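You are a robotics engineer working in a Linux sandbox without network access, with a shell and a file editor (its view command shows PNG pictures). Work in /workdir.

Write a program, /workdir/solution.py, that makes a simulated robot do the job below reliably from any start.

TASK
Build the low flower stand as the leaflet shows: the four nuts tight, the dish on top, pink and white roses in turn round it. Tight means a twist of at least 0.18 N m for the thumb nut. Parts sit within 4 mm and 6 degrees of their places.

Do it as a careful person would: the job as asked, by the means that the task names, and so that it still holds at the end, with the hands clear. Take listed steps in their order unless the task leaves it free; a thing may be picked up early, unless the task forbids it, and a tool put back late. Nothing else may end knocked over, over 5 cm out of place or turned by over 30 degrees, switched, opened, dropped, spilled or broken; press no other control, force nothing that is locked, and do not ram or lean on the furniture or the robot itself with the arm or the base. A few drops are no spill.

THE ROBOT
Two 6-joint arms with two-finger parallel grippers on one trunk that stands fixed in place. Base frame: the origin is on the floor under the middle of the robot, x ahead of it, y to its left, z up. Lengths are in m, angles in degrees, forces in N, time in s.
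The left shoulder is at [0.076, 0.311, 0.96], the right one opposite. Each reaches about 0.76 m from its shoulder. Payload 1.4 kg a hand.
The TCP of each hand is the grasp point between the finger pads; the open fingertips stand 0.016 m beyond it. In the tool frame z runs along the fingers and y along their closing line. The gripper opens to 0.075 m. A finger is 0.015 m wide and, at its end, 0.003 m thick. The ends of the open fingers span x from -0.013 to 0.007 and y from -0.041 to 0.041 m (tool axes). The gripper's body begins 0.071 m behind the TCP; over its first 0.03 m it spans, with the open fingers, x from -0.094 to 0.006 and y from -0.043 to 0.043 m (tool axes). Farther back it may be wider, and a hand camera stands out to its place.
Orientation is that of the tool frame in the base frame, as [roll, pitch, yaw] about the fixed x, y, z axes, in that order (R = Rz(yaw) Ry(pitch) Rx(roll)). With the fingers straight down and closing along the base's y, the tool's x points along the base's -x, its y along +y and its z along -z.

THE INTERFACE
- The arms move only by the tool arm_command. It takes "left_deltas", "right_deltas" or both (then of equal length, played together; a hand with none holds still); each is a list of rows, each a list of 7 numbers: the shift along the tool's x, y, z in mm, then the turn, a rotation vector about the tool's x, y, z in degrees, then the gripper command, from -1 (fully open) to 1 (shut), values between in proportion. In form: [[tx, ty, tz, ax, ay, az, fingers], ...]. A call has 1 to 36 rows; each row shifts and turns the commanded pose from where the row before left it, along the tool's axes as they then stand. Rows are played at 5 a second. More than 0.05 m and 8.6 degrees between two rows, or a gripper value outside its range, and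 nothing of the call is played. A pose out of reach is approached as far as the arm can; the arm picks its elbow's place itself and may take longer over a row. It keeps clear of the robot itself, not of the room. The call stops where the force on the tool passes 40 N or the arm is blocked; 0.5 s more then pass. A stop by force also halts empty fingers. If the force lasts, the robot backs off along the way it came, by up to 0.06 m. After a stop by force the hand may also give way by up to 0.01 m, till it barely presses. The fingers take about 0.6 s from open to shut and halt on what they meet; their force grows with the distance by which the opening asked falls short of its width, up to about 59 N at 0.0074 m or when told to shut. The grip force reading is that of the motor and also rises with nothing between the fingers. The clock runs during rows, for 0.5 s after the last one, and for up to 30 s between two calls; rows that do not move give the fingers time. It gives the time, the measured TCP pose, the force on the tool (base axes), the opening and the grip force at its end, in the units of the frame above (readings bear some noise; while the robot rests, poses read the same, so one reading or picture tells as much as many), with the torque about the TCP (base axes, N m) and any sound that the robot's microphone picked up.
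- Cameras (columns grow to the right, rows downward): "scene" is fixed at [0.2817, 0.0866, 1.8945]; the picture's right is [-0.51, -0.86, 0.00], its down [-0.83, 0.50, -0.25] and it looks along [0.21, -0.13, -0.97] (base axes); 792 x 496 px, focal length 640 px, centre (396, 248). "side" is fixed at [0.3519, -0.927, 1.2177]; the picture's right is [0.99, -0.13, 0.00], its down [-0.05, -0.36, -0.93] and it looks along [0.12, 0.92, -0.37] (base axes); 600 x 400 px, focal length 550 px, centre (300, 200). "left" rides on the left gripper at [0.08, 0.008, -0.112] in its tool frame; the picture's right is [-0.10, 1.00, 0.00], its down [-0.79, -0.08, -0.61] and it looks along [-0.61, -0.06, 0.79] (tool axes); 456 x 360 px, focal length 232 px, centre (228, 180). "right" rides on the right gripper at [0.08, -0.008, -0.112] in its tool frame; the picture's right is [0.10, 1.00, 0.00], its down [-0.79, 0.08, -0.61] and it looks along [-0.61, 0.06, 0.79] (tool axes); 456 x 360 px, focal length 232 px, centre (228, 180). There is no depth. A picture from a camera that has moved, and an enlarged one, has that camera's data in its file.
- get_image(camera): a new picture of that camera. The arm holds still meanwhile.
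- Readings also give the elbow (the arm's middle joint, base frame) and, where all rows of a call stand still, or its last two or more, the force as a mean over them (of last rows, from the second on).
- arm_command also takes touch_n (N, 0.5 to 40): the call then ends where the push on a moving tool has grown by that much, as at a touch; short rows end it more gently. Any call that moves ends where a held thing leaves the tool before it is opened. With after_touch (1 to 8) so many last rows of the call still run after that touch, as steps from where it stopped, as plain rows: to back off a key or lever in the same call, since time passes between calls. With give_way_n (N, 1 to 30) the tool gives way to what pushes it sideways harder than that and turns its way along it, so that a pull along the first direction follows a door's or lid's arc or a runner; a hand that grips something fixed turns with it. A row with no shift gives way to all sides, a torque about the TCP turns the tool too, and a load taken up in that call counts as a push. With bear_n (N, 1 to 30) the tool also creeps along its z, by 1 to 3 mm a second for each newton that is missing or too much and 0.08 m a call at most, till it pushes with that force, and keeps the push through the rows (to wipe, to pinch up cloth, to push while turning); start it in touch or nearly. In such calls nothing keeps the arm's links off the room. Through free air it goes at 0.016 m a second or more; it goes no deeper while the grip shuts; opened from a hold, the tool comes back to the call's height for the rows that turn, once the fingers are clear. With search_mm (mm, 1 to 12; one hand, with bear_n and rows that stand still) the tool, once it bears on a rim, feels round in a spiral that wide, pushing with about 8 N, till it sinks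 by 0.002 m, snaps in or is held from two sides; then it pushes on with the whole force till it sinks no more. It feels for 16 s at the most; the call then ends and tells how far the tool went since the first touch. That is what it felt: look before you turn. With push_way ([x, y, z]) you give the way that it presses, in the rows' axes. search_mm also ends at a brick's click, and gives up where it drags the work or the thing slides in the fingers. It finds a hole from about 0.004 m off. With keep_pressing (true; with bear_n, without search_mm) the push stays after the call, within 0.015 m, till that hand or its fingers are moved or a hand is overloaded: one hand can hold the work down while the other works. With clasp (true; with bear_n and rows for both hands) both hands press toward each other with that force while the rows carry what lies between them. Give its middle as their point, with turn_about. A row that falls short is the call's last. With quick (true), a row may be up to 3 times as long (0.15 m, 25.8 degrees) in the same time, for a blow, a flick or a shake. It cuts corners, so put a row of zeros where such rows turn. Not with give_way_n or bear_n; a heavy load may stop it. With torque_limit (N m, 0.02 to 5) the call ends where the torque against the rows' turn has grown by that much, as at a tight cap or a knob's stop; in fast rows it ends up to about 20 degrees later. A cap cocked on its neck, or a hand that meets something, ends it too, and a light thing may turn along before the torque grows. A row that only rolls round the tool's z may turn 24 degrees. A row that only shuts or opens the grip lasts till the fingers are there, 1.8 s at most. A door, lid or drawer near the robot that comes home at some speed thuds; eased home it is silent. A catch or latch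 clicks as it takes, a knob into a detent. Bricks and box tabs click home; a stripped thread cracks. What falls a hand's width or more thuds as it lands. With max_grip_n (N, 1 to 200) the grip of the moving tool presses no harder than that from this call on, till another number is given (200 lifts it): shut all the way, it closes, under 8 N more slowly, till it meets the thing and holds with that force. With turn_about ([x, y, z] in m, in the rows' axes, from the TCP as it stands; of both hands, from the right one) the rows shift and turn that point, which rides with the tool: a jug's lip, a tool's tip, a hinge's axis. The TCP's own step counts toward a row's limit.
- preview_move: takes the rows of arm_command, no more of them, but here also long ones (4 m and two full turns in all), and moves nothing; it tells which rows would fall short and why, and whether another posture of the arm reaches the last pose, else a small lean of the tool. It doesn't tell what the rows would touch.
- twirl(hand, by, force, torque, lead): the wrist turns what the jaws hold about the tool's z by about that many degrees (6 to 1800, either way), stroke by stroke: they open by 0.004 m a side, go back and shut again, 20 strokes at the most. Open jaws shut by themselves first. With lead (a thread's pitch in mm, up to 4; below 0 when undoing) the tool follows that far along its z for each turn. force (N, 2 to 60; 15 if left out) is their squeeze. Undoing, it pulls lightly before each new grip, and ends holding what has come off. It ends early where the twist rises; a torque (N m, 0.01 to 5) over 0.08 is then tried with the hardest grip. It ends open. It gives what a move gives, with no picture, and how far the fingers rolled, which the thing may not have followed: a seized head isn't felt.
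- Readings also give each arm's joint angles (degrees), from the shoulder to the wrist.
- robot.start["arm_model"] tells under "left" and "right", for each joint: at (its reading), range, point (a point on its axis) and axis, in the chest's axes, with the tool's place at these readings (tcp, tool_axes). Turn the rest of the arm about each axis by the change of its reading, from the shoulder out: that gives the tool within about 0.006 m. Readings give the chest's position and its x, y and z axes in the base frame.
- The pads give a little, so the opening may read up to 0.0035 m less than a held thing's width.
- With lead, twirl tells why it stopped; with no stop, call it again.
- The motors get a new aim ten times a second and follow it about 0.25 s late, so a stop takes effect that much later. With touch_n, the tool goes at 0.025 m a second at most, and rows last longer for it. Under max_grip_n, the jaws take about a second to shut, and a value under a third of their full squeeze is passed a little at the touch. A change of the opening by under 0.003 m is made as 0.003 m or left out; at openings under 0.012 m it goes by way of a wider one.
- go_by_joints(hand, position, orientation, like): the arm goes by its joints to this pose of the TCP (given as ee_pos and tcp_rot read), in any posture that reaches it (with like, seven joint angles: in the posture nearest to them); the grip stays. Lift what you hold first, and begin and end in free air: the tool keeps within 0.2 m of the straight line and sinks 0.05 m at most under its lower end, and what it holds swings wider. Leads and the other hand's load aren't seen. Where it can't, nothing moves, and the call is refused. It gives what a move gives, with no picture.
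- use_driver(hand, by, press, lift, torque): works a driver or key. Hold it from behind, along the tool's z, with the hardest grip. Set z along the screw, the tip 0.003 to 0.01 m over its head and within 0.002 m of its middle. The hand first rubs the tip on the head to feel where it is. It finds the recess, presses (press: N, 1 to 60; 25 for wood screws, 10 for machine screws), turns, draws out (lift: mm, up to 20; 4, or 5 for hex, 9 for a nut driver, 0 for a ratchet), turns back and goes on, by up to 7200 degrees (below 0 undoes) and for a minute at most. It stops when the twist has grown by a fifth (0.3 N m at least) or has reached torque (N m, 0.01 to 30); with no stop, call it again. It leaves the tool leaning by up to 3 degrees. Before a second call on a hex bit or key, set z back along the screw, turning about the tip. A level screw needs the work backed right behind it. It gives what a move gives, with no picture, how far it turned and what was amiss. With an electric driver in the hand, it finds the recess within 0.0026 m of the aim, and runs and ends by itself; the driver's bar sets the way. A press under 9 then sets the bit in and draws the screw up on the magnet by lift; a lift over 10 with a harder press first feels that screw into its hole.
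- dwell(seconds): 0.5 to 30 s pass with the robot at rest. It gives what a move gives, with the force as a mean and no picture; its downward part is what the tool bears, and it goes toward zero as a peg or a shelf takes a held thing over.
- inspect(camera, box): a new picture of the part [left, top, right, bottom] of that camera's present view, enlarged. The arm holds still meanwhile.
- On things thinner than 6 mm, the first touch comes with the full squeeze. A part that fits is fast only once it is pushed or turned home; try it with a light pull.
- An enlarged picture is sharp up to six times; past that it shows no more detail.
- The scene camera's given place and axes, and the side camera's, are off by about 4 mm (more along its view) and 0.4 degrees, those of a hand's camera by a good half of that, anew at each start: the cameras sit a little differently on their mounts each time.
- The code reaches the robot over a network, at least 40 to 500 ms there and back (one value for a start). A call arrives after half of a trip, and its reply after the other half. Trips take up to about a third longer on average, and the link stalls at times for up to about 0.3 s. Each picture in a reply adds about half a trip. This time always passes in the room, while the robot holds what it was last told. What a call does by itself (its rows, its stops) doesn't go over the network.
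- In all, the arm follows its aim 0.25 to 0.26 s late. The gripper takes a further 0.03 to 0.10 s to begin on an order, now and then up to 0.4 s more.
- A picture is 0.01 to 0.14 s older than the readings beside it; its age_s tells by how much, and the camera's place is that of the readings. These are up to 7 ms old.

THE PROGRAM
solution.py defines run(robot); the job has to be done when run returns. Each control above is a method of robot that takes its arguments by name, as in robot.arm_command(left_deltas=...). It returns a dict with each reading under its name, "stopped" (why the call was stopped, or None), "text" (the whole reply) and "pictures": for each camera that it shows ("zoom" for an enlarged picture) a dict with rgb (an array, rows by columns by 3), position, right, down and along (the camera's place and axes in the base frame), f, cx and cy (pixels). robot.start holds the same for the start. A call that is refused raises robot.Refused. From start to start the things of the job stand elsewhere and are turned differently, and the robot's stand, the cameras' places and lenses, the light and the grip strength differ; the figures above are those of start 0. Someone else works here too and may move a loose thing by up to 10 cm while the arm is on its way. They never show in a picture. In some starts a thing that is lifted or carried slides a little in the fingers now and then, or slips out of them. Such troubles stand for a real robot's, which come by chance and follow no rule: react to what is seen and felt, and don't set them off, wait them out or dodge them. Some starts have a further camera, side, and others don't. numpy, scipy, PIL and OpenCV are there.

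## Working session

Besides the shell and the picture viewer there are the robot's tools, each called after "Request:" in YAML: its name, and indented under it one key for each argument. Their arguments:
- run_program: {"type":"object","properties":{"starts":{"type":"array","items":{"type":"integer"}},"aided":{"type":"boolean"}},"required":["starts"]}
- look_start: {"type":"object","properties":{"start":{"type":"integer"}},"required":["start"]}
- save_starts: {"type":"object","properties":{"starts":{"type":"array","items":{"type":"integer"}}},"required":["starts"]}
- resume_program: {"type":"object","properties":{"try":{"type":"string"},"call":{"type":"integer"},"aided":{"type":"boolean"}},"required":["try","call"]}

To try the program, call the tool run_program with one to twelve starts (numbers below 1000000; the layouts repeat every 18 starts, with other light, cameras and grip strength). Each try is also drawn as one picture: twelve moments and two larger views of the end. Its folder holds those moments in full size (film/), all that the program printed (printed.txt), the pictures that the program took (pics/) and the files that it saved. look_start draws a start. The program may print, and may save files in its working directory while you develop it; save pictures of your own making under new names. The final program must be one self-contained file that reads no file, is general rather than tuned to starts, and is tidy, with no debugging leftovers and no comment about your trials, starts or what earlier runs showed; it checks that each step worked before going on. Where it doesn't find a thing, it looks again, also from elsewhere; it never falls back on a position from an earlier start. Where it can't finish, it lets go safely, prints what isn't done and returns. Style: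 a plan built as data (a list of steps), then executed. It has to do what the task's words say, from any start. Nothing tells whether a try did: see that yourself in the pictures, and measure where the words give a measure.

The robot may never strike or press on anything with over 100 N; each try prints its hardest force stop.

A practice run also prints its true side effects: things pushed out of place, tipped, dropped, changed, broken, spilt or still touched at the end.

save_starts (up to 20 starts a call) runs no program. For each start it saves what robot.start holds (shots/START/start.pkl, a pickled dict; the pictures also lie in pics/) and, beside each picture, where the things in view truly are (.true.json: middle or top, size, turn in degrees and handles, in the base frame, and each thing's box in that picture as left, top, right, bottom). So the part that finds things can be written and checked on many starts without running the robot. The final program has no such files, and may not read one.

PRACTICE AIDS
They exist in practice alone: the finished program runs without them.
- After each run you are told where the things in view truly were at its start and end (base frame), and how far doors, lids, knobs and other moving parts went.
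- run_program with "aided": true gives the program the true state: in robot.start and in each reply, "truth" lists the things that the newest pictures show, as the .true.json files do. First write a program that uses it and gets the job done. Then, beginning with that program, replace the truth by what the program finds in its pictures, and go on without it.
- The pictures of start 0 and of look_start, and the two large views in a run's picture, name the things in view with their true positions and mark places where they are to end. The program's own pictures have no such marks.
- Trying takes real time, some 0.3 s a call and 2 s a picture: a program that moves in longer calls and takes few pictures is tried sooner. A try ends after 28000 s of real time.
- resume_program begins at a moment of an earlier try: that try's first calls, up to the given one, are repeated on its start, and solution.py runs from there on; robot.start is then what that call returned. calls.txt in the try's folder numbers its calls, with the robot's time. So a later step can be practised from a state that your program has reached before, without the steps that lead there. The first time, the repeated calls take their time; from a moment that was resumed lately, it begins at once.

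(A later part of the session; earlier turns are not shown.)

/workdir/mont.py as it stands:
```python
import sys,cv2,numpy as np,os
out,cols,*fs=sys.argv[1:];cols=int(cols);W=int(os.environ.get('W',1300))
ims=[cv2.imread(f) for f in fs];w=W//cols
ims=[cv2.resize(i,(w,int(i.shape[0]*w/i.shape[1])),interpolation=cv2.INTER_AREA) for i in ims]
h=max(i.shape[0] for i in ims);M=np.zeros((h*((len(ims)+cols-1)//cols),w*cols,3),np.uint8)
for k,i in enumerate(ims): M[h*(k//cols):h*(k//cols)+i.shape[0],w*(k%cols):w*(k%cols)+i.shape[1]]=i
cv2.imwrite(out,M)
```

View /tmp/m.jpg

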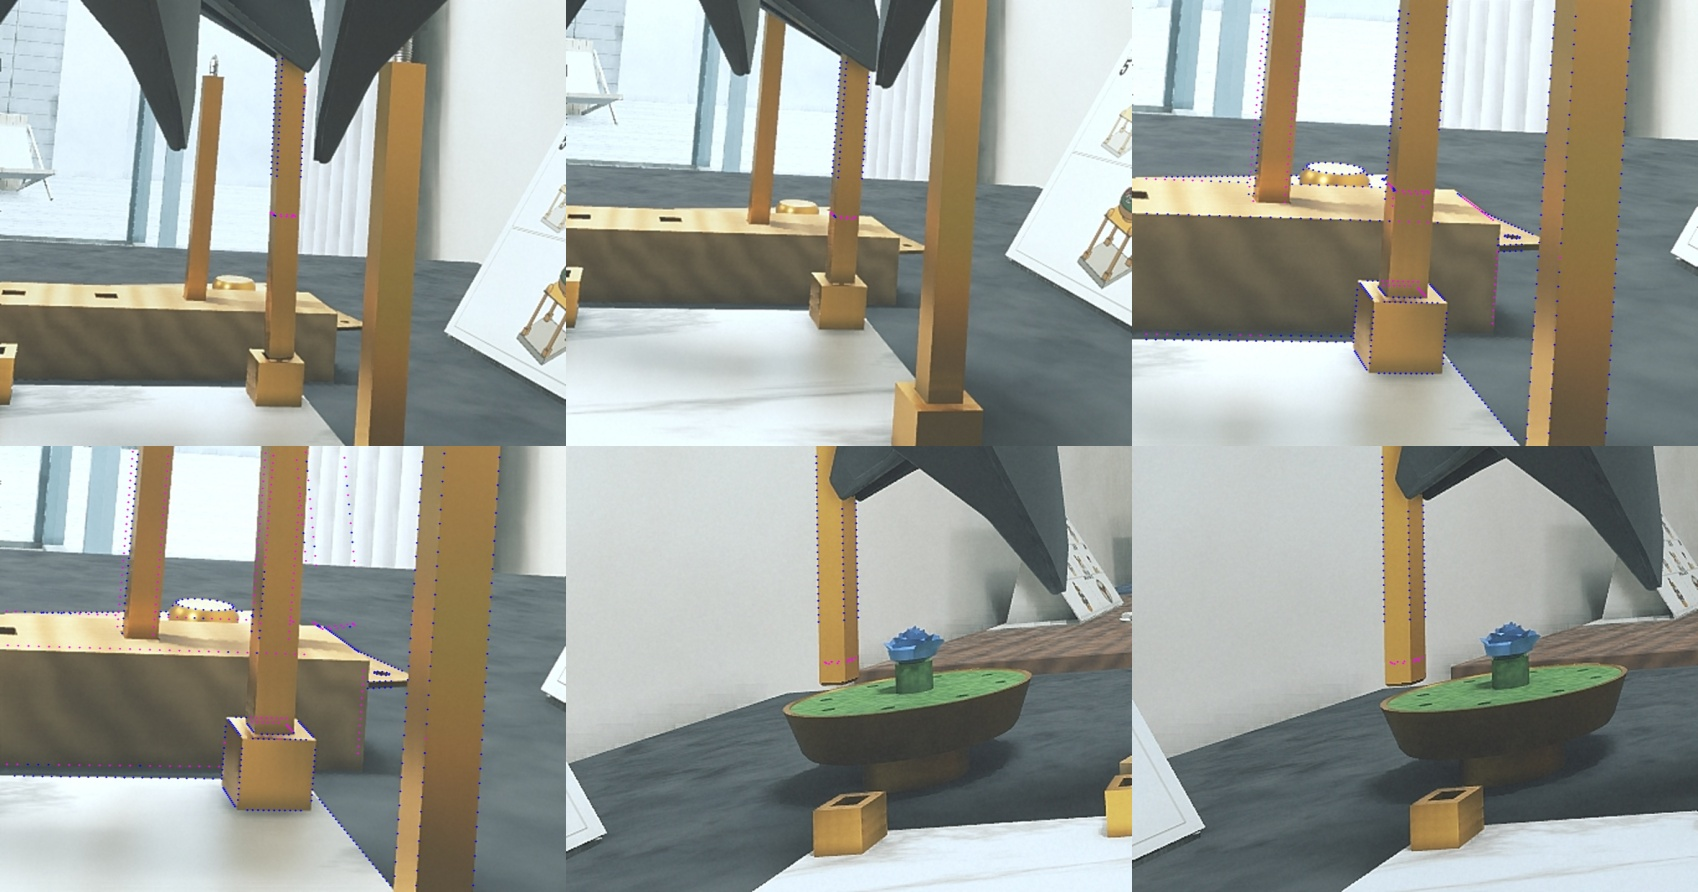

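```bash
cd /workdir; grep -h "SLID" runs/02[6-9]*/log.txt runs/03*/log.txt | awk '{printf "%.0f ", $4*1000}'; echo; echo inf count; for d in runs/033*; do echo -n "$d "; grep -c "\] slide .* inf" $d/log.txt | tr '\n' ' '; grep -c "\] slide " $d/log.txt; done; grep -h "\] slide .* inf" runs/033*/log.txt; grep -h "slipped" runs/0[23]*/log.txt | awk '{print $5}' | sort | uniq -c; sed -n 1,45p dev/parts.py
```

```text
0 0 0 0 0 0 0 0 0 0 0 0 0 0 0 0 0 0 0 0 0 0 0 0 0 0 0 0 0 0 0 0 0 0 0 0 0 0 0 0 0 0 0 0 0 0 0 0 0 0 0 0 0 0 0 0 0 0 0 0 0 0 0 0 15 -4 26 14 2 2 2 2 2 2 10 2 14 2 9 9 8 
inf count
runs/033_start53 0 11
runs/033_start54 0 9
runs/033_start55 0 10
runs/033_start56 0 14
runs/033_start57 0 9
runs/033_start58 0 11
runs/033_start59 2 9
runs/033_start60 0 9
runs/033_start61 0 11
runs/033_start62 0 23
runs/033_start63 0 9
runs/033_start64 0 8
[161 327] slide 67.5 inf 0.32
[163 332] slide 30.5 inf 0.23
      2 dish
      7 nut
      3 post
      5 the


# ---------------------------------------------------------------- the kit, in mm

def turned_part(profile, shape=None, outline=True):
    return (shape or Shape()).lathe(np.array(profile) * MM, outline=outline)


def block(half_x, half_y, height):
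    return Shape().box(0, 0, half_x * MM, half_y * MM, 0, height * MM)


TABLE = 0.74
SOCKETS = [np.array([a * 66, b * 66, 0]) * MM for a, b in CORNERS]
HOLES = [58 * MM * heading((22.5 + 45 * k) * DEG) for k in range(8)]
POST_SLOTS = [np.array([x, 0, 8]) * MM for x in (-81, -27, 27, 81)]
ROSE_SLOTS = [np.array([x, y, 8]) * MM for x in (-90, -30, 30, 90) for y in (-30, 30)]
SOCKET_TOP, SOCKET_FLOOR, SHOULDER, STUD_TIP = 40 * MM, 4 * MM, 170 * MM, 184 * MM
PLATE_TOP, BOSS_TOP, FOAM, STEM_DEPTH = 3 * MM, 23 * MM, 58 * MM, 26 * MM
THREAD, PITCH = 6 * MM, 1 * MM
# N m as the motors read it: the 0.18 that is asked for, and a margin for their friction that one reading or two need
TIGHT, FAIRLY_TIGHT = 0.33, 0.25


def base_shape():
    shape = block(82.5, 82.5, 20)
    for x, y, _ in SOCKETS:
        shape.box(x, y, 11 * MM, 11 * MM, 20 * MM, SOCKET_TOP).square(x, y, SOCKET_TOP, 6.15 * MM, 6.15 * MM)
    return shape


def plate_shape():
    shape = turned_part([(18, 3), (18, 18.5), (14.7, 23)], block(80, 80, 3))
    shape.ring(0, 0, PLATE_TOP, 18 * MM).ring(0, 0, BOSS_TOP, 14.7 * MM)
    for x, y, _ in SOCKETS:
        shape.ring(x, y, PLATE_TOP, 3.75 * MM)
    return shape


def dish_shape():
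    shape = Shape()
    for profile in ([(33.8, 0), (33.8, 21)], [(62, 22), (68.7, 28), (79.1, 58)], [(12, 58), (12, 80.7)],
                    [(14.8, 80.7), (17.8, 88.5)]):
        turned_part(profile, shape)
    turned_part([(17.8, 88.5), (20, 95), (10, 104)], shape, outline=False)
```

```bash
cd /workdir; grep -n "CHECKPOINT\|TROUBLE\|DONE\|FAILED" runs/033_start60/log.txt | tail -22; sed -n '/CHECKPOINT the dish/,$p' runs/033_start60/log.txt | grep -v "   settle\|  stand\|^\[[0-9 ]*\] lock" | cut -c1-200 | head -70
```

```text
355:[252 482] DONE the plate 79
356:[252 482] CHECKPOINT nut 1
495:[358 729] DONE nut 1 247
496:[358 729] CHECKPOINT nut 2
650:[491 1041] DONE nut 2 311
651:[491 1041] CHECKPOINT nut 3
657:[500 1058] TROUBLE the nut is not where it was 
785:[604 1291] DONE nut 3 250
786:[604 1291] CHECKPOINT nut 4
908:[695 1511] DONE nut 4 221
909:[695 1511] CHECKPOINT the dish
926:[712 1549] TROUBLE the dish has slipped out of the fingers 
985:[755 1630] TROUBLE a dish is nowhere to be seen 
1046:[798 1712] TROUBLE a dish is nowhere to be seen 
1105:[840 1793] TROUBLE a dish is nowhere to be seen 
1164:[882 1875] TROUBLE a dish is nowhere to be seen 
1225:[925 1959] TROUBLE a dish is nowhere to be seen 
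1282:[966 2040] TROUBLE a dish is nowhere to be seen 
1341:[1008 2123] TROUBLE a dish is nowhere to be seen 
1342:[1008 2123] FAILED the dish
1343:[1008 2123] CHECKPOINT failed
1356:[1019 2139] CHECKPOINT end
[695 1511] CHECKPOINT the dish
[696 1513] route left 0 0 [30. 30.]
[699 1522] route right 0 0 [30. 30.]
[701 1529] fetch dish right 1.08 [ 0.66 -0.23  0.74] 50
[703 1531] route right 0 0 [30.   29.23]
[705 1538] look [('dish', [(218, 174)], array([ 0.61,  0.42, -0.  , -0.  ,  0.  ,  0.13]))]
[707 1540] look [('dish', [(212, 159)], array([-0.07, -0.36, -0.  , -0.  ,  0.  , -0.08]))]
[708 1542] settle miss [-0.48  0.86  0.14  0.04 -0.15 -0.01] [0. 0. 0. 0. 0. 0.]
[709 1543] shut 0.0397 26.0 [-0.58  2.38 -0.44 -0.11 -0.13  0.04]
[710 1545] lifted 0.0397 26.0
[711 1546] route right 0.12 0.04 [25.56 15.99]
[712 1549]   !! arm_command stopped in row 11 (right hand): the held thing left the tool; the commanded pose is now the measured one {'heard': 'thud'}
[712 1549] TROUBLE the dish has slipped out of the fingers 
[715 1553] route right 0 0 [13.48 30.  ]
[719 1559]   peak (271, 425) 45.3
[720 1559]   identify (271, 425) 0.0 [(0.21, 0), (0.19, 37), (0.17, 38), (0.16, 37), (0.15, 37)]
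[720 1559]   peak (225, 457) 15.5
[721 1559]   identify (225, 457) 0.0 [(0.14, 0), (0.08, 41), (0.08, 42), (0.07, 38), (0.07, 38)]
[721 1559] SEARCH dish scene [0.   0.21 0.14] (array([ 0.68, -0.4 ,  0.74]), 0)
[721 1559]   peak (349, 360) 44.5
[722 1559]   identify (349, 360) 0.0 [(0.06, 39), (0.04, 37), (0.04, 41)]
[722 1559]   peak (267, 427) 41.1
[723 1559]   identify (267, 427) 0.0 [(0.2, 0), (0.19, 38), (0.16, 39), (0.15, 38), (0.14, 39)]
[723 1559] SEARCH dish scene [0.   0.06 0.2 ] (array([ 0.68, -0.4 ,  0.74]), 0)
[723 1559] route left 0 0.04 [30. 30.]
[724 1565] route left 0 0.04 [30. 30.]
[726 1572] look []
[727 1572]   peak (97, 165) 12.6
[728 1572]   identify (97, 165) 0.0 [(0.28, 0), (0.26, 37), (0.22, 37), (0.17, 39)]
[728 1572]   peak (166, 120) 8.8
[729 1572]   identify (166, 120) 0.035 [(0.31, 0), (0.29, 40), (0.27, 40), (0.26, 38), (0.25, 38)]
[729 1572]   peak (284, 93) 7.3
[730 1572]   identify (284, 93) 0.035 [(0.3, 0), (0.29, 42), (0.29, 38), (0.25, 39), (0.23, 37)]
[730 1572] SEARCH dish left [0.   0.28 0.31 0.3 ] (array([ 0.37, -0.  ,  0.78]), 0)
[731 1577] route left 0 0.04 [30. 30.]
[732 1584] route right 0 0 [30. 30.]
[733 1585] route right 0 0 [30. 30.]
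[735 1592] look []
[736 1592]   peak (176, 100) 6.7
[737 1592]   identify (176, 100) 0.039 [(0.32, 0), (0.24, 38), (0.23, 36), (0.21, 39), (0.21, 0)]
[737 1592]   peak (292, 125) 5.9
[738 1592]   identify (292, 125) 0.038 [(0.29, 38), (0.26, 39), (0.25, 40), (0.23, 39), (0.22, 37)]
[738 1592] SEARCH dish right [0.   0.32 0.29] (array([ 0.34, -0.09,  0.78]), 0)
[739 1596] route right 0 0 [30. 30.]
[740 1603] route left 0 0 [30. 30.]
[741 1604] route left 0 0 [30. 30.]
[743 1611] look []
[744 1611]   peak (111, 196) 19.3
[745 1611]   identify (111, 196) 0.0 [(0.25, 36), (0.22, 35), (0.22, 37), (0.2, 40), (0.2, 38)]
[745 1611]   peak (65, 195) 7.1
[746 1611]   identify (65, 195) 0.0 [(0.24, 40), (0.23, 38), (0.22, 41), (0.22, 39), (0.22, 0)]
[746 1611]   peak (176, 102) 7.0
[747 1611]   identify (176, 102) 0.046 [(0.27, 0), (0.26, 35), (0.25, 39), (0.2, 36), (0.19, 39)]
[747 1611] SEARCH dish left [0.   0.25 0.24 0.27] (array([ 0.48, -0.07,  0.79]), 0)
[748 1615] route left 0 0 [30. 30.]
[749 1622] route right 0 0 [30. 30.]
[750 1623] route right 0 0 [30. 30.]
[752 1630] look []
[753 1630]   peak (0, 130) 16.3
[754 1630]   identify (0, 130) 0.0 [(0.28, 34), (0.25, 0), (0.22, 43), (0.19, 37), (0.19, 38)]
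[754 1630]   peak (186, 69) 7.2
[755 1630]   identify (186, 69) 0.04 [(0.18, 40), (0.16, 41), (0.16, 38), (0.15, 39), (0.12, 38)]
[755 1630] SEARCH dish right [0.   0.28 0.18] (array([ 0.64, -0.33,  0.76]), 34)
[755 1630] TROUBLE a dish is nowhere to be seen 
[758 1635] route right 0 0 [30. 30.]
[761 1642]   peak (271, 425) 45.3
[762 1642]   identify (271, 425) 0.0 [(0.22, 36), (0.21, 0), (0.18, 37), (0.16, 38), (0.15, 39)]
[762 1642]   peak (225, 457) 15.4
[763 1642]   identify (225, 457) 0.0 [(0.12, 0), (0.09, 42), (0.07, 38), (0.06, 37), (0.06, 40)]
[763 1642] SEARCH dish scene [0.   0.22 0.12] (array([ 0.69, -0.43,  0.76]), 36)
```

View /workdir/runs/033_start60/film.png

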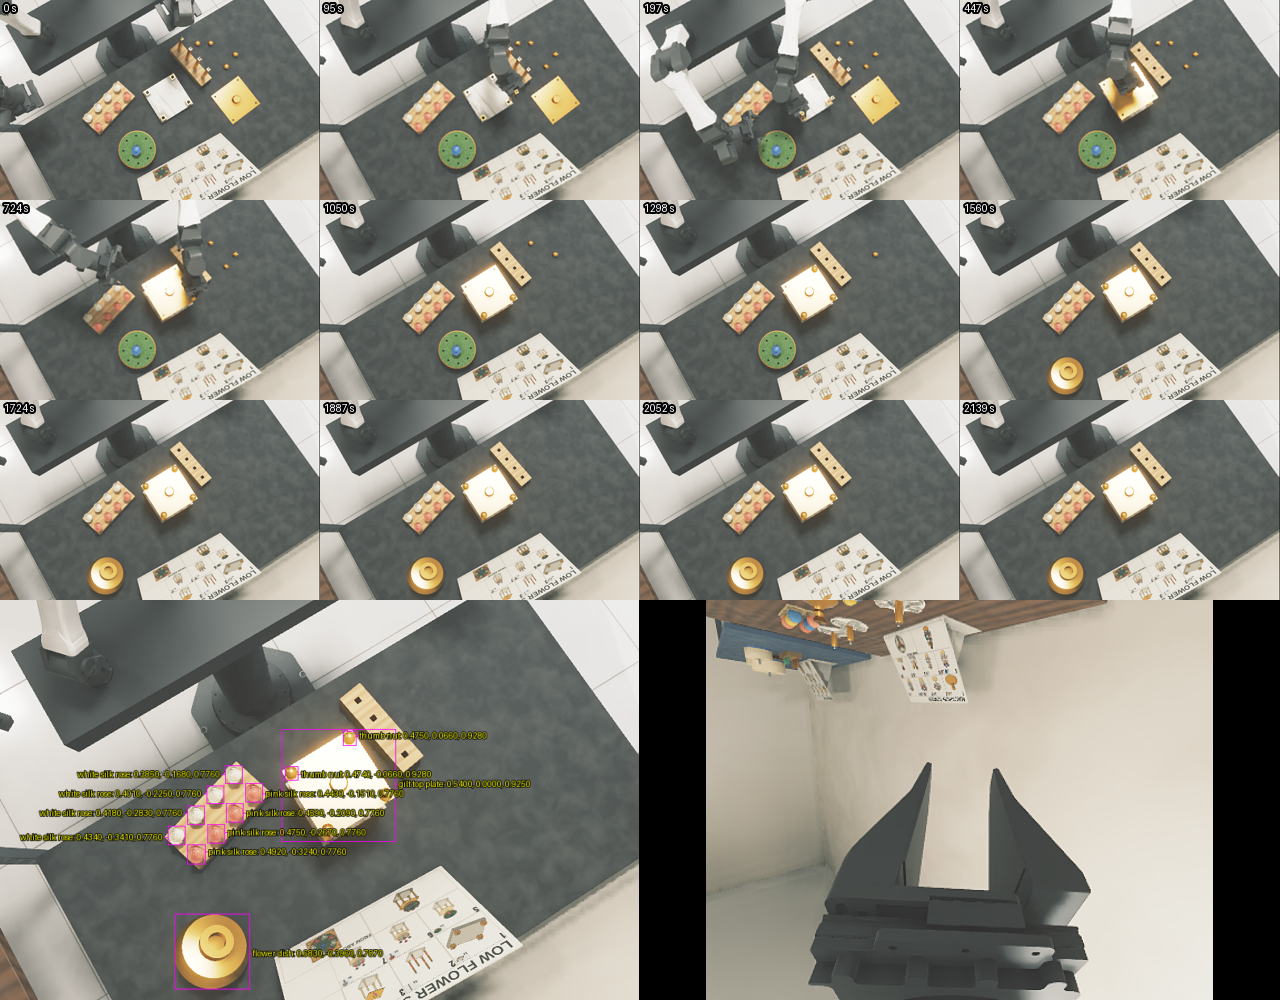

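```bash
cd /workdir; sed -n 45,101p dev/parts.py; for s in 55 56 57 58 62 63 64; do echo == $s; grep "TROUBLE" runs/033_start$s/log.txt; done
```

```text
    turned_part([(17.8, 88.5), (20, 95), (10, 104)], shape, outline=False)
    for radius, z in ((33.8, 0), (79.2, 58.7), (75.7, 58.7), (12, 58), (14.8, 80.7)):
        shape.ring(0, 0, z * MM, radius * MM)
    for x, y, _ in HOLES:
        shape.ring(x, y, FOAM, 4 * MM)
    return shape


def rose_shape():
    shape = turned_part([(14.6, 36.6), (16.3, 43)], turned_part([(3.3, 0.5), (3.3, 36.6)]))
    turned_part([(16.3, 43), (19, 49), (10, 57)], shape, outline=False)
    return shape.ring(0, 0, 0, 2.7 * MM).ring(0, 0, 36.6 * MM, 14.6 * MM)


def nut_shape():
    shape = turned_part([(12.4, 0), (12.4, 13.3), (10.9, 16.8), (6.4, 20.6), (2, 22)])
    return shape.ring(0, 0, 0, 12.4 * MM).ring(0, 0, 13.3 * MM, 12.4 * MM)


def post_shape():
    shape = Shape().box(0, 0, 6 * MM, 6 * MM, 1 * MM, SHOULDER)
    shape.square(0, 0, 0, 5 * MM, 5 * MM)
    return turned_part([(2.9, 170), (2.9, 180), (0.8, 184)], shape)


def leaflet_shape():
    shape = Shape()
    left, right = (np.array([(0, y, 0), (102, y, 280), (204, y, 0)]) * MM for y in (207, -207))
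    shape.lines += [(left[0], right[0]), (left[0], left[1]), (right[0], right[1]), (left[1], right[1])]
    return shape.lump(np.vstack([left, right]))


SHAPES = {"base": base_shape(), "plate": plate_shape(), "dish": dish_shape(), "rose": rose_shape(), "nut": nut_shape(),
          "post": post_shape(), "post rack": block(110, 30, 41), "rose rack": block(115.5, 52.7, 28),
          "leaflet": leaflet_shape()}
# The leans (degrees) at which a loose part comes to rest, first the one at which it is set down.
RESTS = {"post": (90, 0), "plate": (0, 10, 20, 32), "nut": (0, 90), "dish": (0, 39), "rose": (66, 0, 180)}

TRUNK = Body("trunk", Shape().box(0, 0, 0.176, 0.44, 0.5, 0.868).box(0.06, 0.305, 0.054, 0.054, 0.86, 1.02)
             .box(0.06, -0.305, 0.054, 0.054, 0.86, 1.02), np.eye(4))


@functools.lru_cache(maxsize=None)
def gripper_shape(opening):
    """The fingers, their carriers and the housing in the tool frame, at an opening in whole mm."""
    shape = Shape()
    for side in (1, -1):
        def corners(*rows):
            return [np.array([x, side * (opening / 2 + y), z]) * MM for x, y, z in rows]
        tip = corners((6.2, 0, 15), (-5.7, 0, 15), (6.2, 2.9, 15), (-5.7, 2.9, 15))
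        knee = corners((-27.5, 0, -14), (5.9, 7.8, -11.4), (6, 0, -14), (-27.5, 5, -14))
        root = corners((5.8, 26, -54.5), (6, 0, -55), (-80, 0, -55), (-80, 22, -55))
        shape.lump(tip + knee).lump(knee + root)
        shape.lines += [(tip[0], tip[1]), (tip[1], knee[0]), (tip[2], knee[1]), (knee[1], root[0]), (tip[0], tip[2])]
    for half, near, far in ((max(opening / 2 + 28, 45), -55, -71), (45, -71, -101)):
        shape.lump(np.array(list(itertools.product((-94, 7), (-half, half), (near, far)))) * MM)
    return shape
== 55
[380 798] TROUBLE the nut does not go onto its place 
== 56
[374 659] TROUBLE the nut does not go onto its place 
[448 744] TROUBLE the nut does not go onto its place 
[522 834] TROUBLE the nut does not go onto its place 
== 57
[487 1107] TROUBLE the nut has slipped out of the fingers 
[537 1193] TROUBLE the nut has slipped out of the fingers 
[566 1246] TROUBLE the nut has slipped out of the fingers 
== 58
[807 1849] TROUBLE the dish is not seen in the fingers 
[820 1872] TROUBLE the dish is not seen in the fingers 
[833 1894] TROUBLE the dish is not seen in the fingers 
[897 2045] TROUBLE the rose is not where it was 
== 62
[169 354] TROUBLE the post is not seen in the fingers 
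[208 425] TROUBLE the post is not seen in the fingers 
[234 467] TROUBLE the post is not seen in the fingers 
[245 487] TROUBLE no arm can bring a post to its place 
[939 2139] TROUBLE the rose does not go onto its place 
== 63
[434 1007] TROUBLE the nut does not go onto its place 
== 64
[707 1563] TROUBLE the dish is not seen in the fingers 
[720 1584] TROUBLE the dish is not seen in the fingers 
[766 1654] TROUBLE the dish is not seen in the fingers 
```

```bash
cd /workdir; for d in runs/033*; do echo == $d; grep "sits nut\|does not go" $d/log.txt | cut -c1-110; done
```

```text
== runs/033_start53
[316 613] sits nut [-0.18 -0.27  0.01 -0.71 -0.05  0.15]
[431 871] sits nut [-0.23  1.25  0.13  0.62 -0.33 -0.19]
[576 1177] sits nut [ 0.13  0.    0.24  0.4  -0.88 -0.03]
[697 1449] sits nut [-0.54  0.06  0.12  0.73 -0.76 -0.07]
== runs/033_start54
[296 560] sits nut [ 0.47  0.24 -0.02  0.63 -0.14 -0.01]
[426 832] sits nut [-0.02 -0.63  4.88  1.02 -0.3  -0.32]
[437 844] sits nut [ 0.62  1.34  0.01  0.94 -0.03  0.03]
[549 1107] sits nut [ 0.11 -0.02  0.19  0.33 -0.37  0.03]
[683 1388] sits nut [ 0.1   1.6   0.08  0.55 -0.66 -0.1 ]
== runs/033_start55
[313 692] sits nut [ 0.71  1.32  4.55  0.07 -0.32  0.14]
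[332 725] sits nut [-0.2   0.68  3.71  0.05  0.31  0.08]
[351 756] sits nut [-0.3   1.44  5.04  0.29  0.18  0.16]
[361 768] sits nut [0.1  1.53 4.9  0.17 0.04 0.  ]
[377 795] sits nut [-0.6   0.05  4.86  0.23 -0.2  -0.15]
[380 798] TROUBLE the nut does not go onto its place 
[404 838] sits nut [ 1.35  0.15 -0.05 -0.24 -1.61 -0.  ]
[524 1134] sits nut [-0.32 -0.37 -0.13 -0.55  0.17 -0.1 ]
[642 1431] sits nut [-0.14  0.48 -0.5   0.7  -0.95  0.19]
[744 1707] sits nut [ 0.12  0.03 -0.07  0.21 -0.75 -0.03]
== runs/033_start56
[322 602] sits nut [ 0.11  0.32  4.73  0.04 -0.24  0.11]
[332 611] sits nut [-0.09  0.8   4.83  0.38  0.04  0.17]
[343 623] sits nut [ 0.89  0.39  4.65  0.14 -0.16  0.12]
[353 632] sits nut [ 1.33  0.4   4.66  0.21 -0.03  0.24]
[371 657] sits nut [-1.2  -0.04  4.92  0.08  0.52 -0.08]
[374 659] TROUBLE the nut does not go onto its place 
[396 684] sits nut [ 0.36  0.6   4.74  0.21 -0.25  0.08]
[408 699] sits nut [ 1.32  0.69  4.51  0.13 -0.28  0.12]
[418 708] sits nut [ 0.8  -0.35  4.82  0.17 -0.23  0.06]
[430 723] sits nut [ 0.59  0.41  4.61 -0.05 -0.01  0.08]
[445 741] sits nut [ 0.05  0.07  4.88  0.25  0.21 -0.04]
[448 744] TROUBLE the nut does not go onto its place 
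[472 775] sits nut [ 0.23  1.48  4.7   0.36 -0.15  0.11]
[485 793] sits nut [ 0.02  0.11  4.67  0.09 -0.02 -0.04]
[496 805] sits nut [ 0.7   0.62  4.72 -0.08 -0.09  0.12]
[507 816] sits nut [-0.3   0.72  4.84  0.09  0.24 -0.08]
[519 831] sits nut [-0.55 -0.08  4.96  0.29  0.22 -0.02]
[522 834] TROUBLE the nut does not go onto its place 
[571 912] sits nut [ 0.91 -0.08 -0.03 -0.09 -0.83 -0.07]
[718 1198] sits nut [ 0.18  1.04 -0.03  1.6  -0.5   0.05]
[843 1471] sits nut [ 0.47  0.28  0.27  0.36 -0.68 -0.02]
[937 1703] sits nut [ 0.28  0.34  0.2   0.3  -0.88 -0.03]
== runs/033_start57
[280 592] sits nut [ 0.57  0.87 -0.13  0.34 -0.81  0.04]
[396 876] sits nut [-0.23 -0.09 -0.24  0.22  0.07  0.05]
[612 1341] sits nut [-0.86 -1.02 -0.09 -0.46 -0.41 -0.12]
[724 1617] sits nut [ 0.3   0.29 -0.1   0.43 -1.14 -0.2 ]
== runs/033_start58
[329 695] sits nut [-1.44 -1.13  3.87  0.07  0.64  0.22]
[340 710] sits nut [-3.33 -1.48  5.14  0.78  0.38 -0.25]
[351 725] sits nut [-1.89 -1.47  5.12  0.7   0.35  0.12]
[367 750] sits nut [-0.52  0.15  1.44 -0.17  0.66  0.29]
[478 1025] sits nut [-0.14  1.9  -0.02  0.96 -0.53 -0.  ]
[596 1308] sits nut [-0.07  1.52 -0.09  0.43 -0.18 -0.09]
[710 1593] sits nut [ 0.18  0.07 -0.04  0.11 -0.37  0.11]
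== runs/033_start59
== runs/033_start60
[293 561] sits nut [ 1.22 -0.43 -0.09  0.14 -1.42  0.2 ]
[401 819] sits nut [ 0.2   0.04 -0.04  0.05  0.02 -0.26]
[533 1108] sits nut [-1.19 -0.01  0.04  0.9  -1.44 -0.05]
[633 1347] sits nut [-1.32  1.84 -0.01  0.25 -0.06 -0.43]
== runs/033_start61
[285 564] sits nut [ 0.95  0.28 -0.08  0.28 -0.95  0.  ]
[408 842] sits nut [-0.03 -0.33 -0.05  0.3  -0.17  0.14]
[524 1101] sits nut [ 0.75  0.26  0.01  0.32 -1.11  0.17]
[617 1338] sits nut [ 0.5   0.29  0.13  0.47 -1.27 -0.13]
== runs/033_start62
[416 835] sits nut [ 1.99  0.06 -0.15  0.3  -0.96 -0.01]
[544 1142] sits nut [-0.26 -0.68 -0.15 -0.42 -0.57  0.32]
[636 1395] sits nut [ 0.71  0.22  0.2   0.77 -0.6  -0.32]
[724 1653] sits nut [ 0.03  0.72 -0.03 -0.26 -1.04 -0.26]
[939 2139] TROUBLE the rose does not go onto its place 
== runs/033_start63
[284 648] sits nut [-0.24 -0.23 -0.09  0.93 -0.59  0.12]
[385 934] sits nut [-1.38  0.12  4.9   0.14 -0.   -0.13]
[397 953] sits nut [-0.03  0.82  4.81  0.1   0.   -0.17]
[410 975] sits nut [-1.23  1.4   4.93  0.26  0.22  0.01]
[420 988] sits nut [-0.45  0.93  4.96  0.1  -0.23  0.09]
[431 1004] sits nut [-1.08  1.7   4.89  0.36  0.14  0.06]
[434 1007] TROUBLE the nut does not go onto its place 
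[455 1042] sits nut [ 0.99 -1.41  4.93 -0.12 -0.5  -0.07]
[465 1055] sits nut [ 0.58 -0.02 -0.01  0.27 -1.41 -0.04]
[585 1356] sits nut [ 0.36  0.66  0.2   0.33 -0.64  0.21]
[678 1617] sits nut [ 0.98  0.41 -0.06 -0.07 -1.01  0.18]
== runs/033_start64
[268 525] sits nut [-0.43 -1.16 -0.06  1.07 -0.44 -0.1 ]
[371 772] sits nut [ 0.    0.64  0.06  0.09 -1.1  -0.12]
[493 1038] sits nut [-0.77  0.37  0.15  0.13 -0.23 -0.14]
[628 1340] sits nut [ 0.28  0.34  0.03  0.64 -0.83  0.25]
```

```bash
cd /workdir; d=runs/033_start56; awk '/CHECKPOINT nut 1/,/\[374 659\] TROUBLE/' $d/log.txt | grep -v "   settle" | cut -c1-190 | head -70; python - <<'E'
import re
n=0
for l in open('/workdir/runs/033_start56/log.txt'):
    pass
E
ls $d | grep "^d" | sed -n 45,75p | tr '\n' ' '
```

```text
[291 539] CHECKPOINT nut 1
[292 542] route left 0 0 [25.68 30.  ]
[294 549] route right 0 0 [30. 30.]
[300 556] fetch nut left 0.46 [0.57 0.28 0.74] 55
[302 564] route left 0 0 [30. 30.]
[304 571] lock left 442 326 [ 0.92  0.9   1.19  0.08 -0.05  0.37]
[304 571]   stand 201 160 [-0.26 -0.02  1.23 -0.09  0.04  0.05]
[304 571] look [('nut', [(43, 39)], array([ 0.72, -2.58,  0.  ,  0.  , -0.  , -0.  ]))]
[306 574] lock left 204 168 [ 0.63  0.21  0.73 -0.19  0.08  0.1 ]
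[306 574]   stand 80 75 [-0.06  0.03  0.   -0.   -0.    0.03]
[306 574] look [('nut', [(41, 33)], array([-0.19,  1.06, -0.  , -0.  , -0.  , -0.  ]))]
[307 576] settle miss [-0.04 -0.91  3.51  0.08 -0.05 -0.31] [ 0.06  0.25 -0.1   0.07  0.06 -0.01]
[308 577] shut 0.0241 13.0 [-0.29 -2.5   3.2   0.17 -0.01 -0.39]
[309 579] lifted 0.0238 21.6
[310 580] route left 0.12 0.04 [22.2  14.99]
[311 588] watch -0.67 1.26
[311 588] route right 0 0 [30. 30.]
[312 589] route right 0 0 [30. 30.]
[315 595] lock left 77 67 [ 0.72 -2.41 -0.22 -0.11 -0.07  0.05]
[315 595]   stand 77 67 [-0.03  0.01  0.01 -0.02  0.    0.  ]
[315 595] lock right 127 106 [ 0.01 -0.57  0.24  0.14 -0.19  0.05]
[315 595]   stand 127 107 [ 0.08 -0.04 -0.05 -0.   -0.01  0.02]
[315 595] look [('nut', [(42, 39), (33, 32)], array([-0.91, -0.31,  0.01,  0.58, -1.28, -0.  ]))]
[318 597] lock left 69 59 [ 0.03 -0.61  0.21 -0.   -0.05 -0.01]
[318 597]   stand 69 59 [-0.2  -0.08  0.05  0.01 -0.02 -0.02]
[318 597] lock right 127 109 [ 0.05 -0.    0.06 -0.01 -0.01  0.05]
[318 597]   stand 127 109 [ 0.03 -0.02  0.01 -0.01 -0.01  0.02]
[318 597] look [('nut', [(53, 50), (34, 32)], array([-0.17, -0.12,  0.04,  0.05, -0.07, -0.  ]))]
[318 597] hover [ 0.7   0.41 -1.36 -0.35  0.41 -0.08] [ 0.06  0.25 -0.1   0.07  0.06 -0.01]
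[319 600] sunk [ 1.05 -2.    4.48 -0.57 -0.98 -0.07]
[322 602] lock left 66 56 [ 0.15 -1.12  0.06 -0.04 -0.03 -0.01]
[322 602]   stand 67 58 [-0.24 -0.1   0.05 -0.02 -0.   -0.02]
[322 602] lock right 124 106 [-0.07  0.11  0.15  0.01 -0.01  0.03]
[322 602]   stand 124 105 [-0.02 -0.03  0.02 -0.01 -0.01  0.01]
[322 602] look [('nut', [(53, 49), (34, 32)], array([-0.11, -0.02,  0.01,  0.09, -0.09,  0.  ]))]
[322 602] sits nut [ 0.11  0.32  4.73  0.04 -0.24  0.11]
[325 604] lock left 69 55 [-0.14 -0.13  0.34 -0.   -0.   -0.02]
[325 604]   stand 69 56 [-0.23 -0.09  0.06 -0.   -0.01 -0.01]
[325 604] lock right 126 106 [ 0.12  0.04  0.09 -0.01 -0.    0.04]
[325 604]   stand 126 106 [ 0.1  -0.02  0.01 -0.01 -0.    0.02]
[325 604] look [('nut', [(44, 40), (32, 32)], array([ 0.26,  0.06, -0.  , -0.18, -0.06,  0.  ]))]
[328 606] lock left 69 58 [-0.06 -0.19  0.06 -0.05 -0.03  0.  ]
[328 606]   stand 69 58 [-0.13 -0.02  0.03 -0.02 -0.01 -0.01]
[328 606] lock right 126 107 [ 0.07  0.05  0.07 -0.   -0.01  0.03]
[328 606]   stand 126 107 [ 0.06 -0.   -0.01 -0.01 -0.01  0.01]
[328 606] look [('nut', [(53, 51), (31, 31)], array([-0.18, -0.05, -0.01,  0.07,  0.09,  0.  ]))]
[328 606] hover [-0.18  0.35 -1.84  0.05  0.29  0.  ] [ 0.06  0.25 -0.1   0.07  0.06 -0.01]
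[329 610] sunk [ 1.88 -1.83  4.62 -0.37 -1.04  0.12]
[332 611] lock left 66 60 [ 0.09 -0.93  0.21 -0.02 -0.1   0.02]
[332 611]   stand 66 59 [-0.27 -0.1   0.06  0.   -0.03 -0.  ]
[332 611] lock right 122 108 [-0.07  0.13  0.14 -0.   -0.01  0.05]
[332 611]   stand 122 108 [-0.02 -0.03  0.03 -0.02 -0.01  0.02]
[332 611] look [('nut', [(53, 49), (31, 31)], array([-0.12, -0.03, -0.01,  0.1 ,  0.08,  0.  ]))]
[332 611] sits nut [-0.09  0.8   4.83  0.38  0.04  0.17]
[335 614] lock left 70 61 [-0.19 -0.36 -0.5   0.01  0.03 -0.02]
[335 614]   stand 70 60 [-0.1  -0.06  0.03  0.01  0.   -0.01]
[335 614] lock right 126 106 [ 0.18 -0.04  0.04 -0.01 -0.01  0.02]
[335 614]   stand 126 107 [ 0.12 -0.01 -0.02 -0.01 -0.01  0.02]
[335 614] look [('nut', [(53, 48), (31, 31)], array([ 0.24,  0.06, -0.01, -0.15, -0.03,  0.  ]))]
[339 618] lock left 69 53 [ 0.04 -0.3  -0.02  0.    0.01 -0.02]
[339 618]   stand 69 53 [-0.06 -0.05  0.02  0.    0.   -0.02]
[339 618] lock right 127 106 [ 0.07  0.14  0.09 -0.01 -0.02  0.02]
[339 618]   stand 127 105 [ 0.07  0.   -0.   -0.02 -0.01  0.02]
[339 618] look [('nut', [(53, 50), (32, 32)], array([-0.03, -0.03,  0.01,  0.08, -0.03,  0.  ]))]
[339 618] hover [-0.45  0.18  0.5  -0.01  0.06 -0.04] [ 0.06  0.22 -0.08  0.09  0.06  0.03]
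[340 621] sunk [ 2.41  0.17  3.97 -0.1  -0.52 -0.04]
[343 623] lock left 66 58 [ 0.15 -0.65  0.27 -0.05 -0.08  0.01]
[343 623]   stand 66 58 [-0.16 -0.03  0.03 -0.02 -0.02 -0.01]
[343 623] lock right 125 108 [-0.09 -0.01 -0.01  0.   -0.    0.03]
[343 623]   stand 125 107 [-0.04 -0.04  0.01 -0.   -0.01  0.01]
d045_look.jpg d046_look.jpg d047_look.jpg d048_look.jpg d049_look.jpg d050_look.jpg d051_look.jpg d052_look.jpg d053_look.jpg d054_look.jpg d055_look.jpg d056_look.jpg d057_look.jpg d058_look.jpg d059_look.jpg d060_look.jpg d061_look.jpg d062_look.jpg d063_look.jpg d064_look.jpg d065_look.jpg d066_look.jpg d067_look.jpg d068_look.jpg d069_look.jpg d070_look.jpg d071_look.jpg d072_look.jpg d073_look.jpg d074_look.jpg d075_look.jpg 
```

```bash
cd /workdir; cat > /tmp/dn.py <<'E'
import sys,re
# list picture numbers with the call at which they were made
d=sys.argv[1];lo,hi=int(sys.argv[2]),int(sys.argv[3])
import glob
n=0;out=[]
for l in open(d+'/log.txt'):
    m=re.match(r'\[(\d+) \d+\] (.*)',l)
    if not m: continue
    c,t=int(m[1]),m[2]
    hit=t.startswith(('look [','fingers','survey','SWUNG')) or (t.startswith('  identify') and not t.rstrip().endswith('[]'))
    if t.startswith('slide '):
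        hit=float(t.split()[2])>4
    if hit:
        n+=1
        if lo<=c<=hi: print(c,glob.glob(d+'/d%03d_*'%n),t[:90])
E
python /tmp/dn.py runs/033_start56 300 335;  python /tmp/dn.py runs/033_start56 555 580
```

```text
304 ['runs/033_start56/d053_look.jpg'] look [('nut', [(43, 39)], array([ 0.72, -2.58,  0.  ,  0.  , -0.  , -0.  ]))]
306 ['runs/033_start56/d054_look.jpg'] look [('nut', [(41, 33)], array([-0.19,  1.06, -0.  , -0.  , -0.  , -0.  ]))]
315 ['runs/033_start56/d055_look.jpg'] look [('nut', [(42, 39), (33, 32)], array([-0.91, -0.31,  0.01,  0.58, -1.28, -0.  ]))]
318 ['runs/033_start56/d056_look.jpg'] look [('nut', [(53, 50), (34, 32)], array([-0.17, -0.12,  0.04,  0.05, -0.07, -0.  ]))]
322 ['runs/033_start56/d057_look.jpg'] look [('nut', [(53, 49), (34, 32)], array([-0.11, -0.02,  0.01,  0.09, -0.09,  0.  ]))]
325 ['runs/033_start56/d058_look.jpg'] look [('nut', [(44, 40), (32, 32)], array([ 0.26,  0.06, -0.  , -0.18, -0.06,  0.  ]))]
328 ['runs/033_start56/d059_look.jpg'] look [('nut', [(53, 51), (31, 31)], array([-0.18, -0.05, -0.01,  0.07,  0.09,  0.  ]))]
332 ['runs/033_start56/d060_look.jpg'] look [('nut', [(53, 49), (31, 31)], array([-0.12, -0.03, -0.01,  0.1 ,  0.08,  0.  ]))]
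335 ['runs/033_start56/d061_look.jpg'] look [('nut', [(53, 48), (31, 31)], array([ 0.24,  0.06, -0.01, -0.15, -0.03,  0.  ]))]
561 ['runs/033_start56/d109_look.jpg'] look [('nut', [(32, 18), (42, 34)], array([-2.69,  0.05,  0.89,  0.92, -0.4 ,  0.01]))]
564 ['runs/033_start56/d110_look.jpg'] look [('nut', [(60, 51), (44, 36)], array([ 0.4 , -0.68, -0.15, -0.18, -0.25, -0.  ]))]
567 ['runs/033_start56/d111_look.jpg'] look [('nut', [(60, 56), (43, 37)], array([ 0.5 ,  0.06, -0.07, -0.24, -0.11, -0.  ]))]
571 ['runs/033_start56/d112_look.jpg'] look [('nut', [(60, 58), (43, 36)], array([ 0.21,  0.03, -0.04,  0.  , -0.75,  0.  ]))]
580 ['runs/033_start56/d113_look.jpg'] look [('nut', [(40, 25), (43, 36)], array([-0.3 , -0.39, -0.37,  1.2 , -0.08, -0.  ]))]
```

```bash
cd /workdir; d=runs/033_start56; W=1700 python mont.py /tmp/m.jpg 1 $d/d056_look.jpg $d/d057_look.jpg $d/d111_look.jpg
```

```text
(no output)
```

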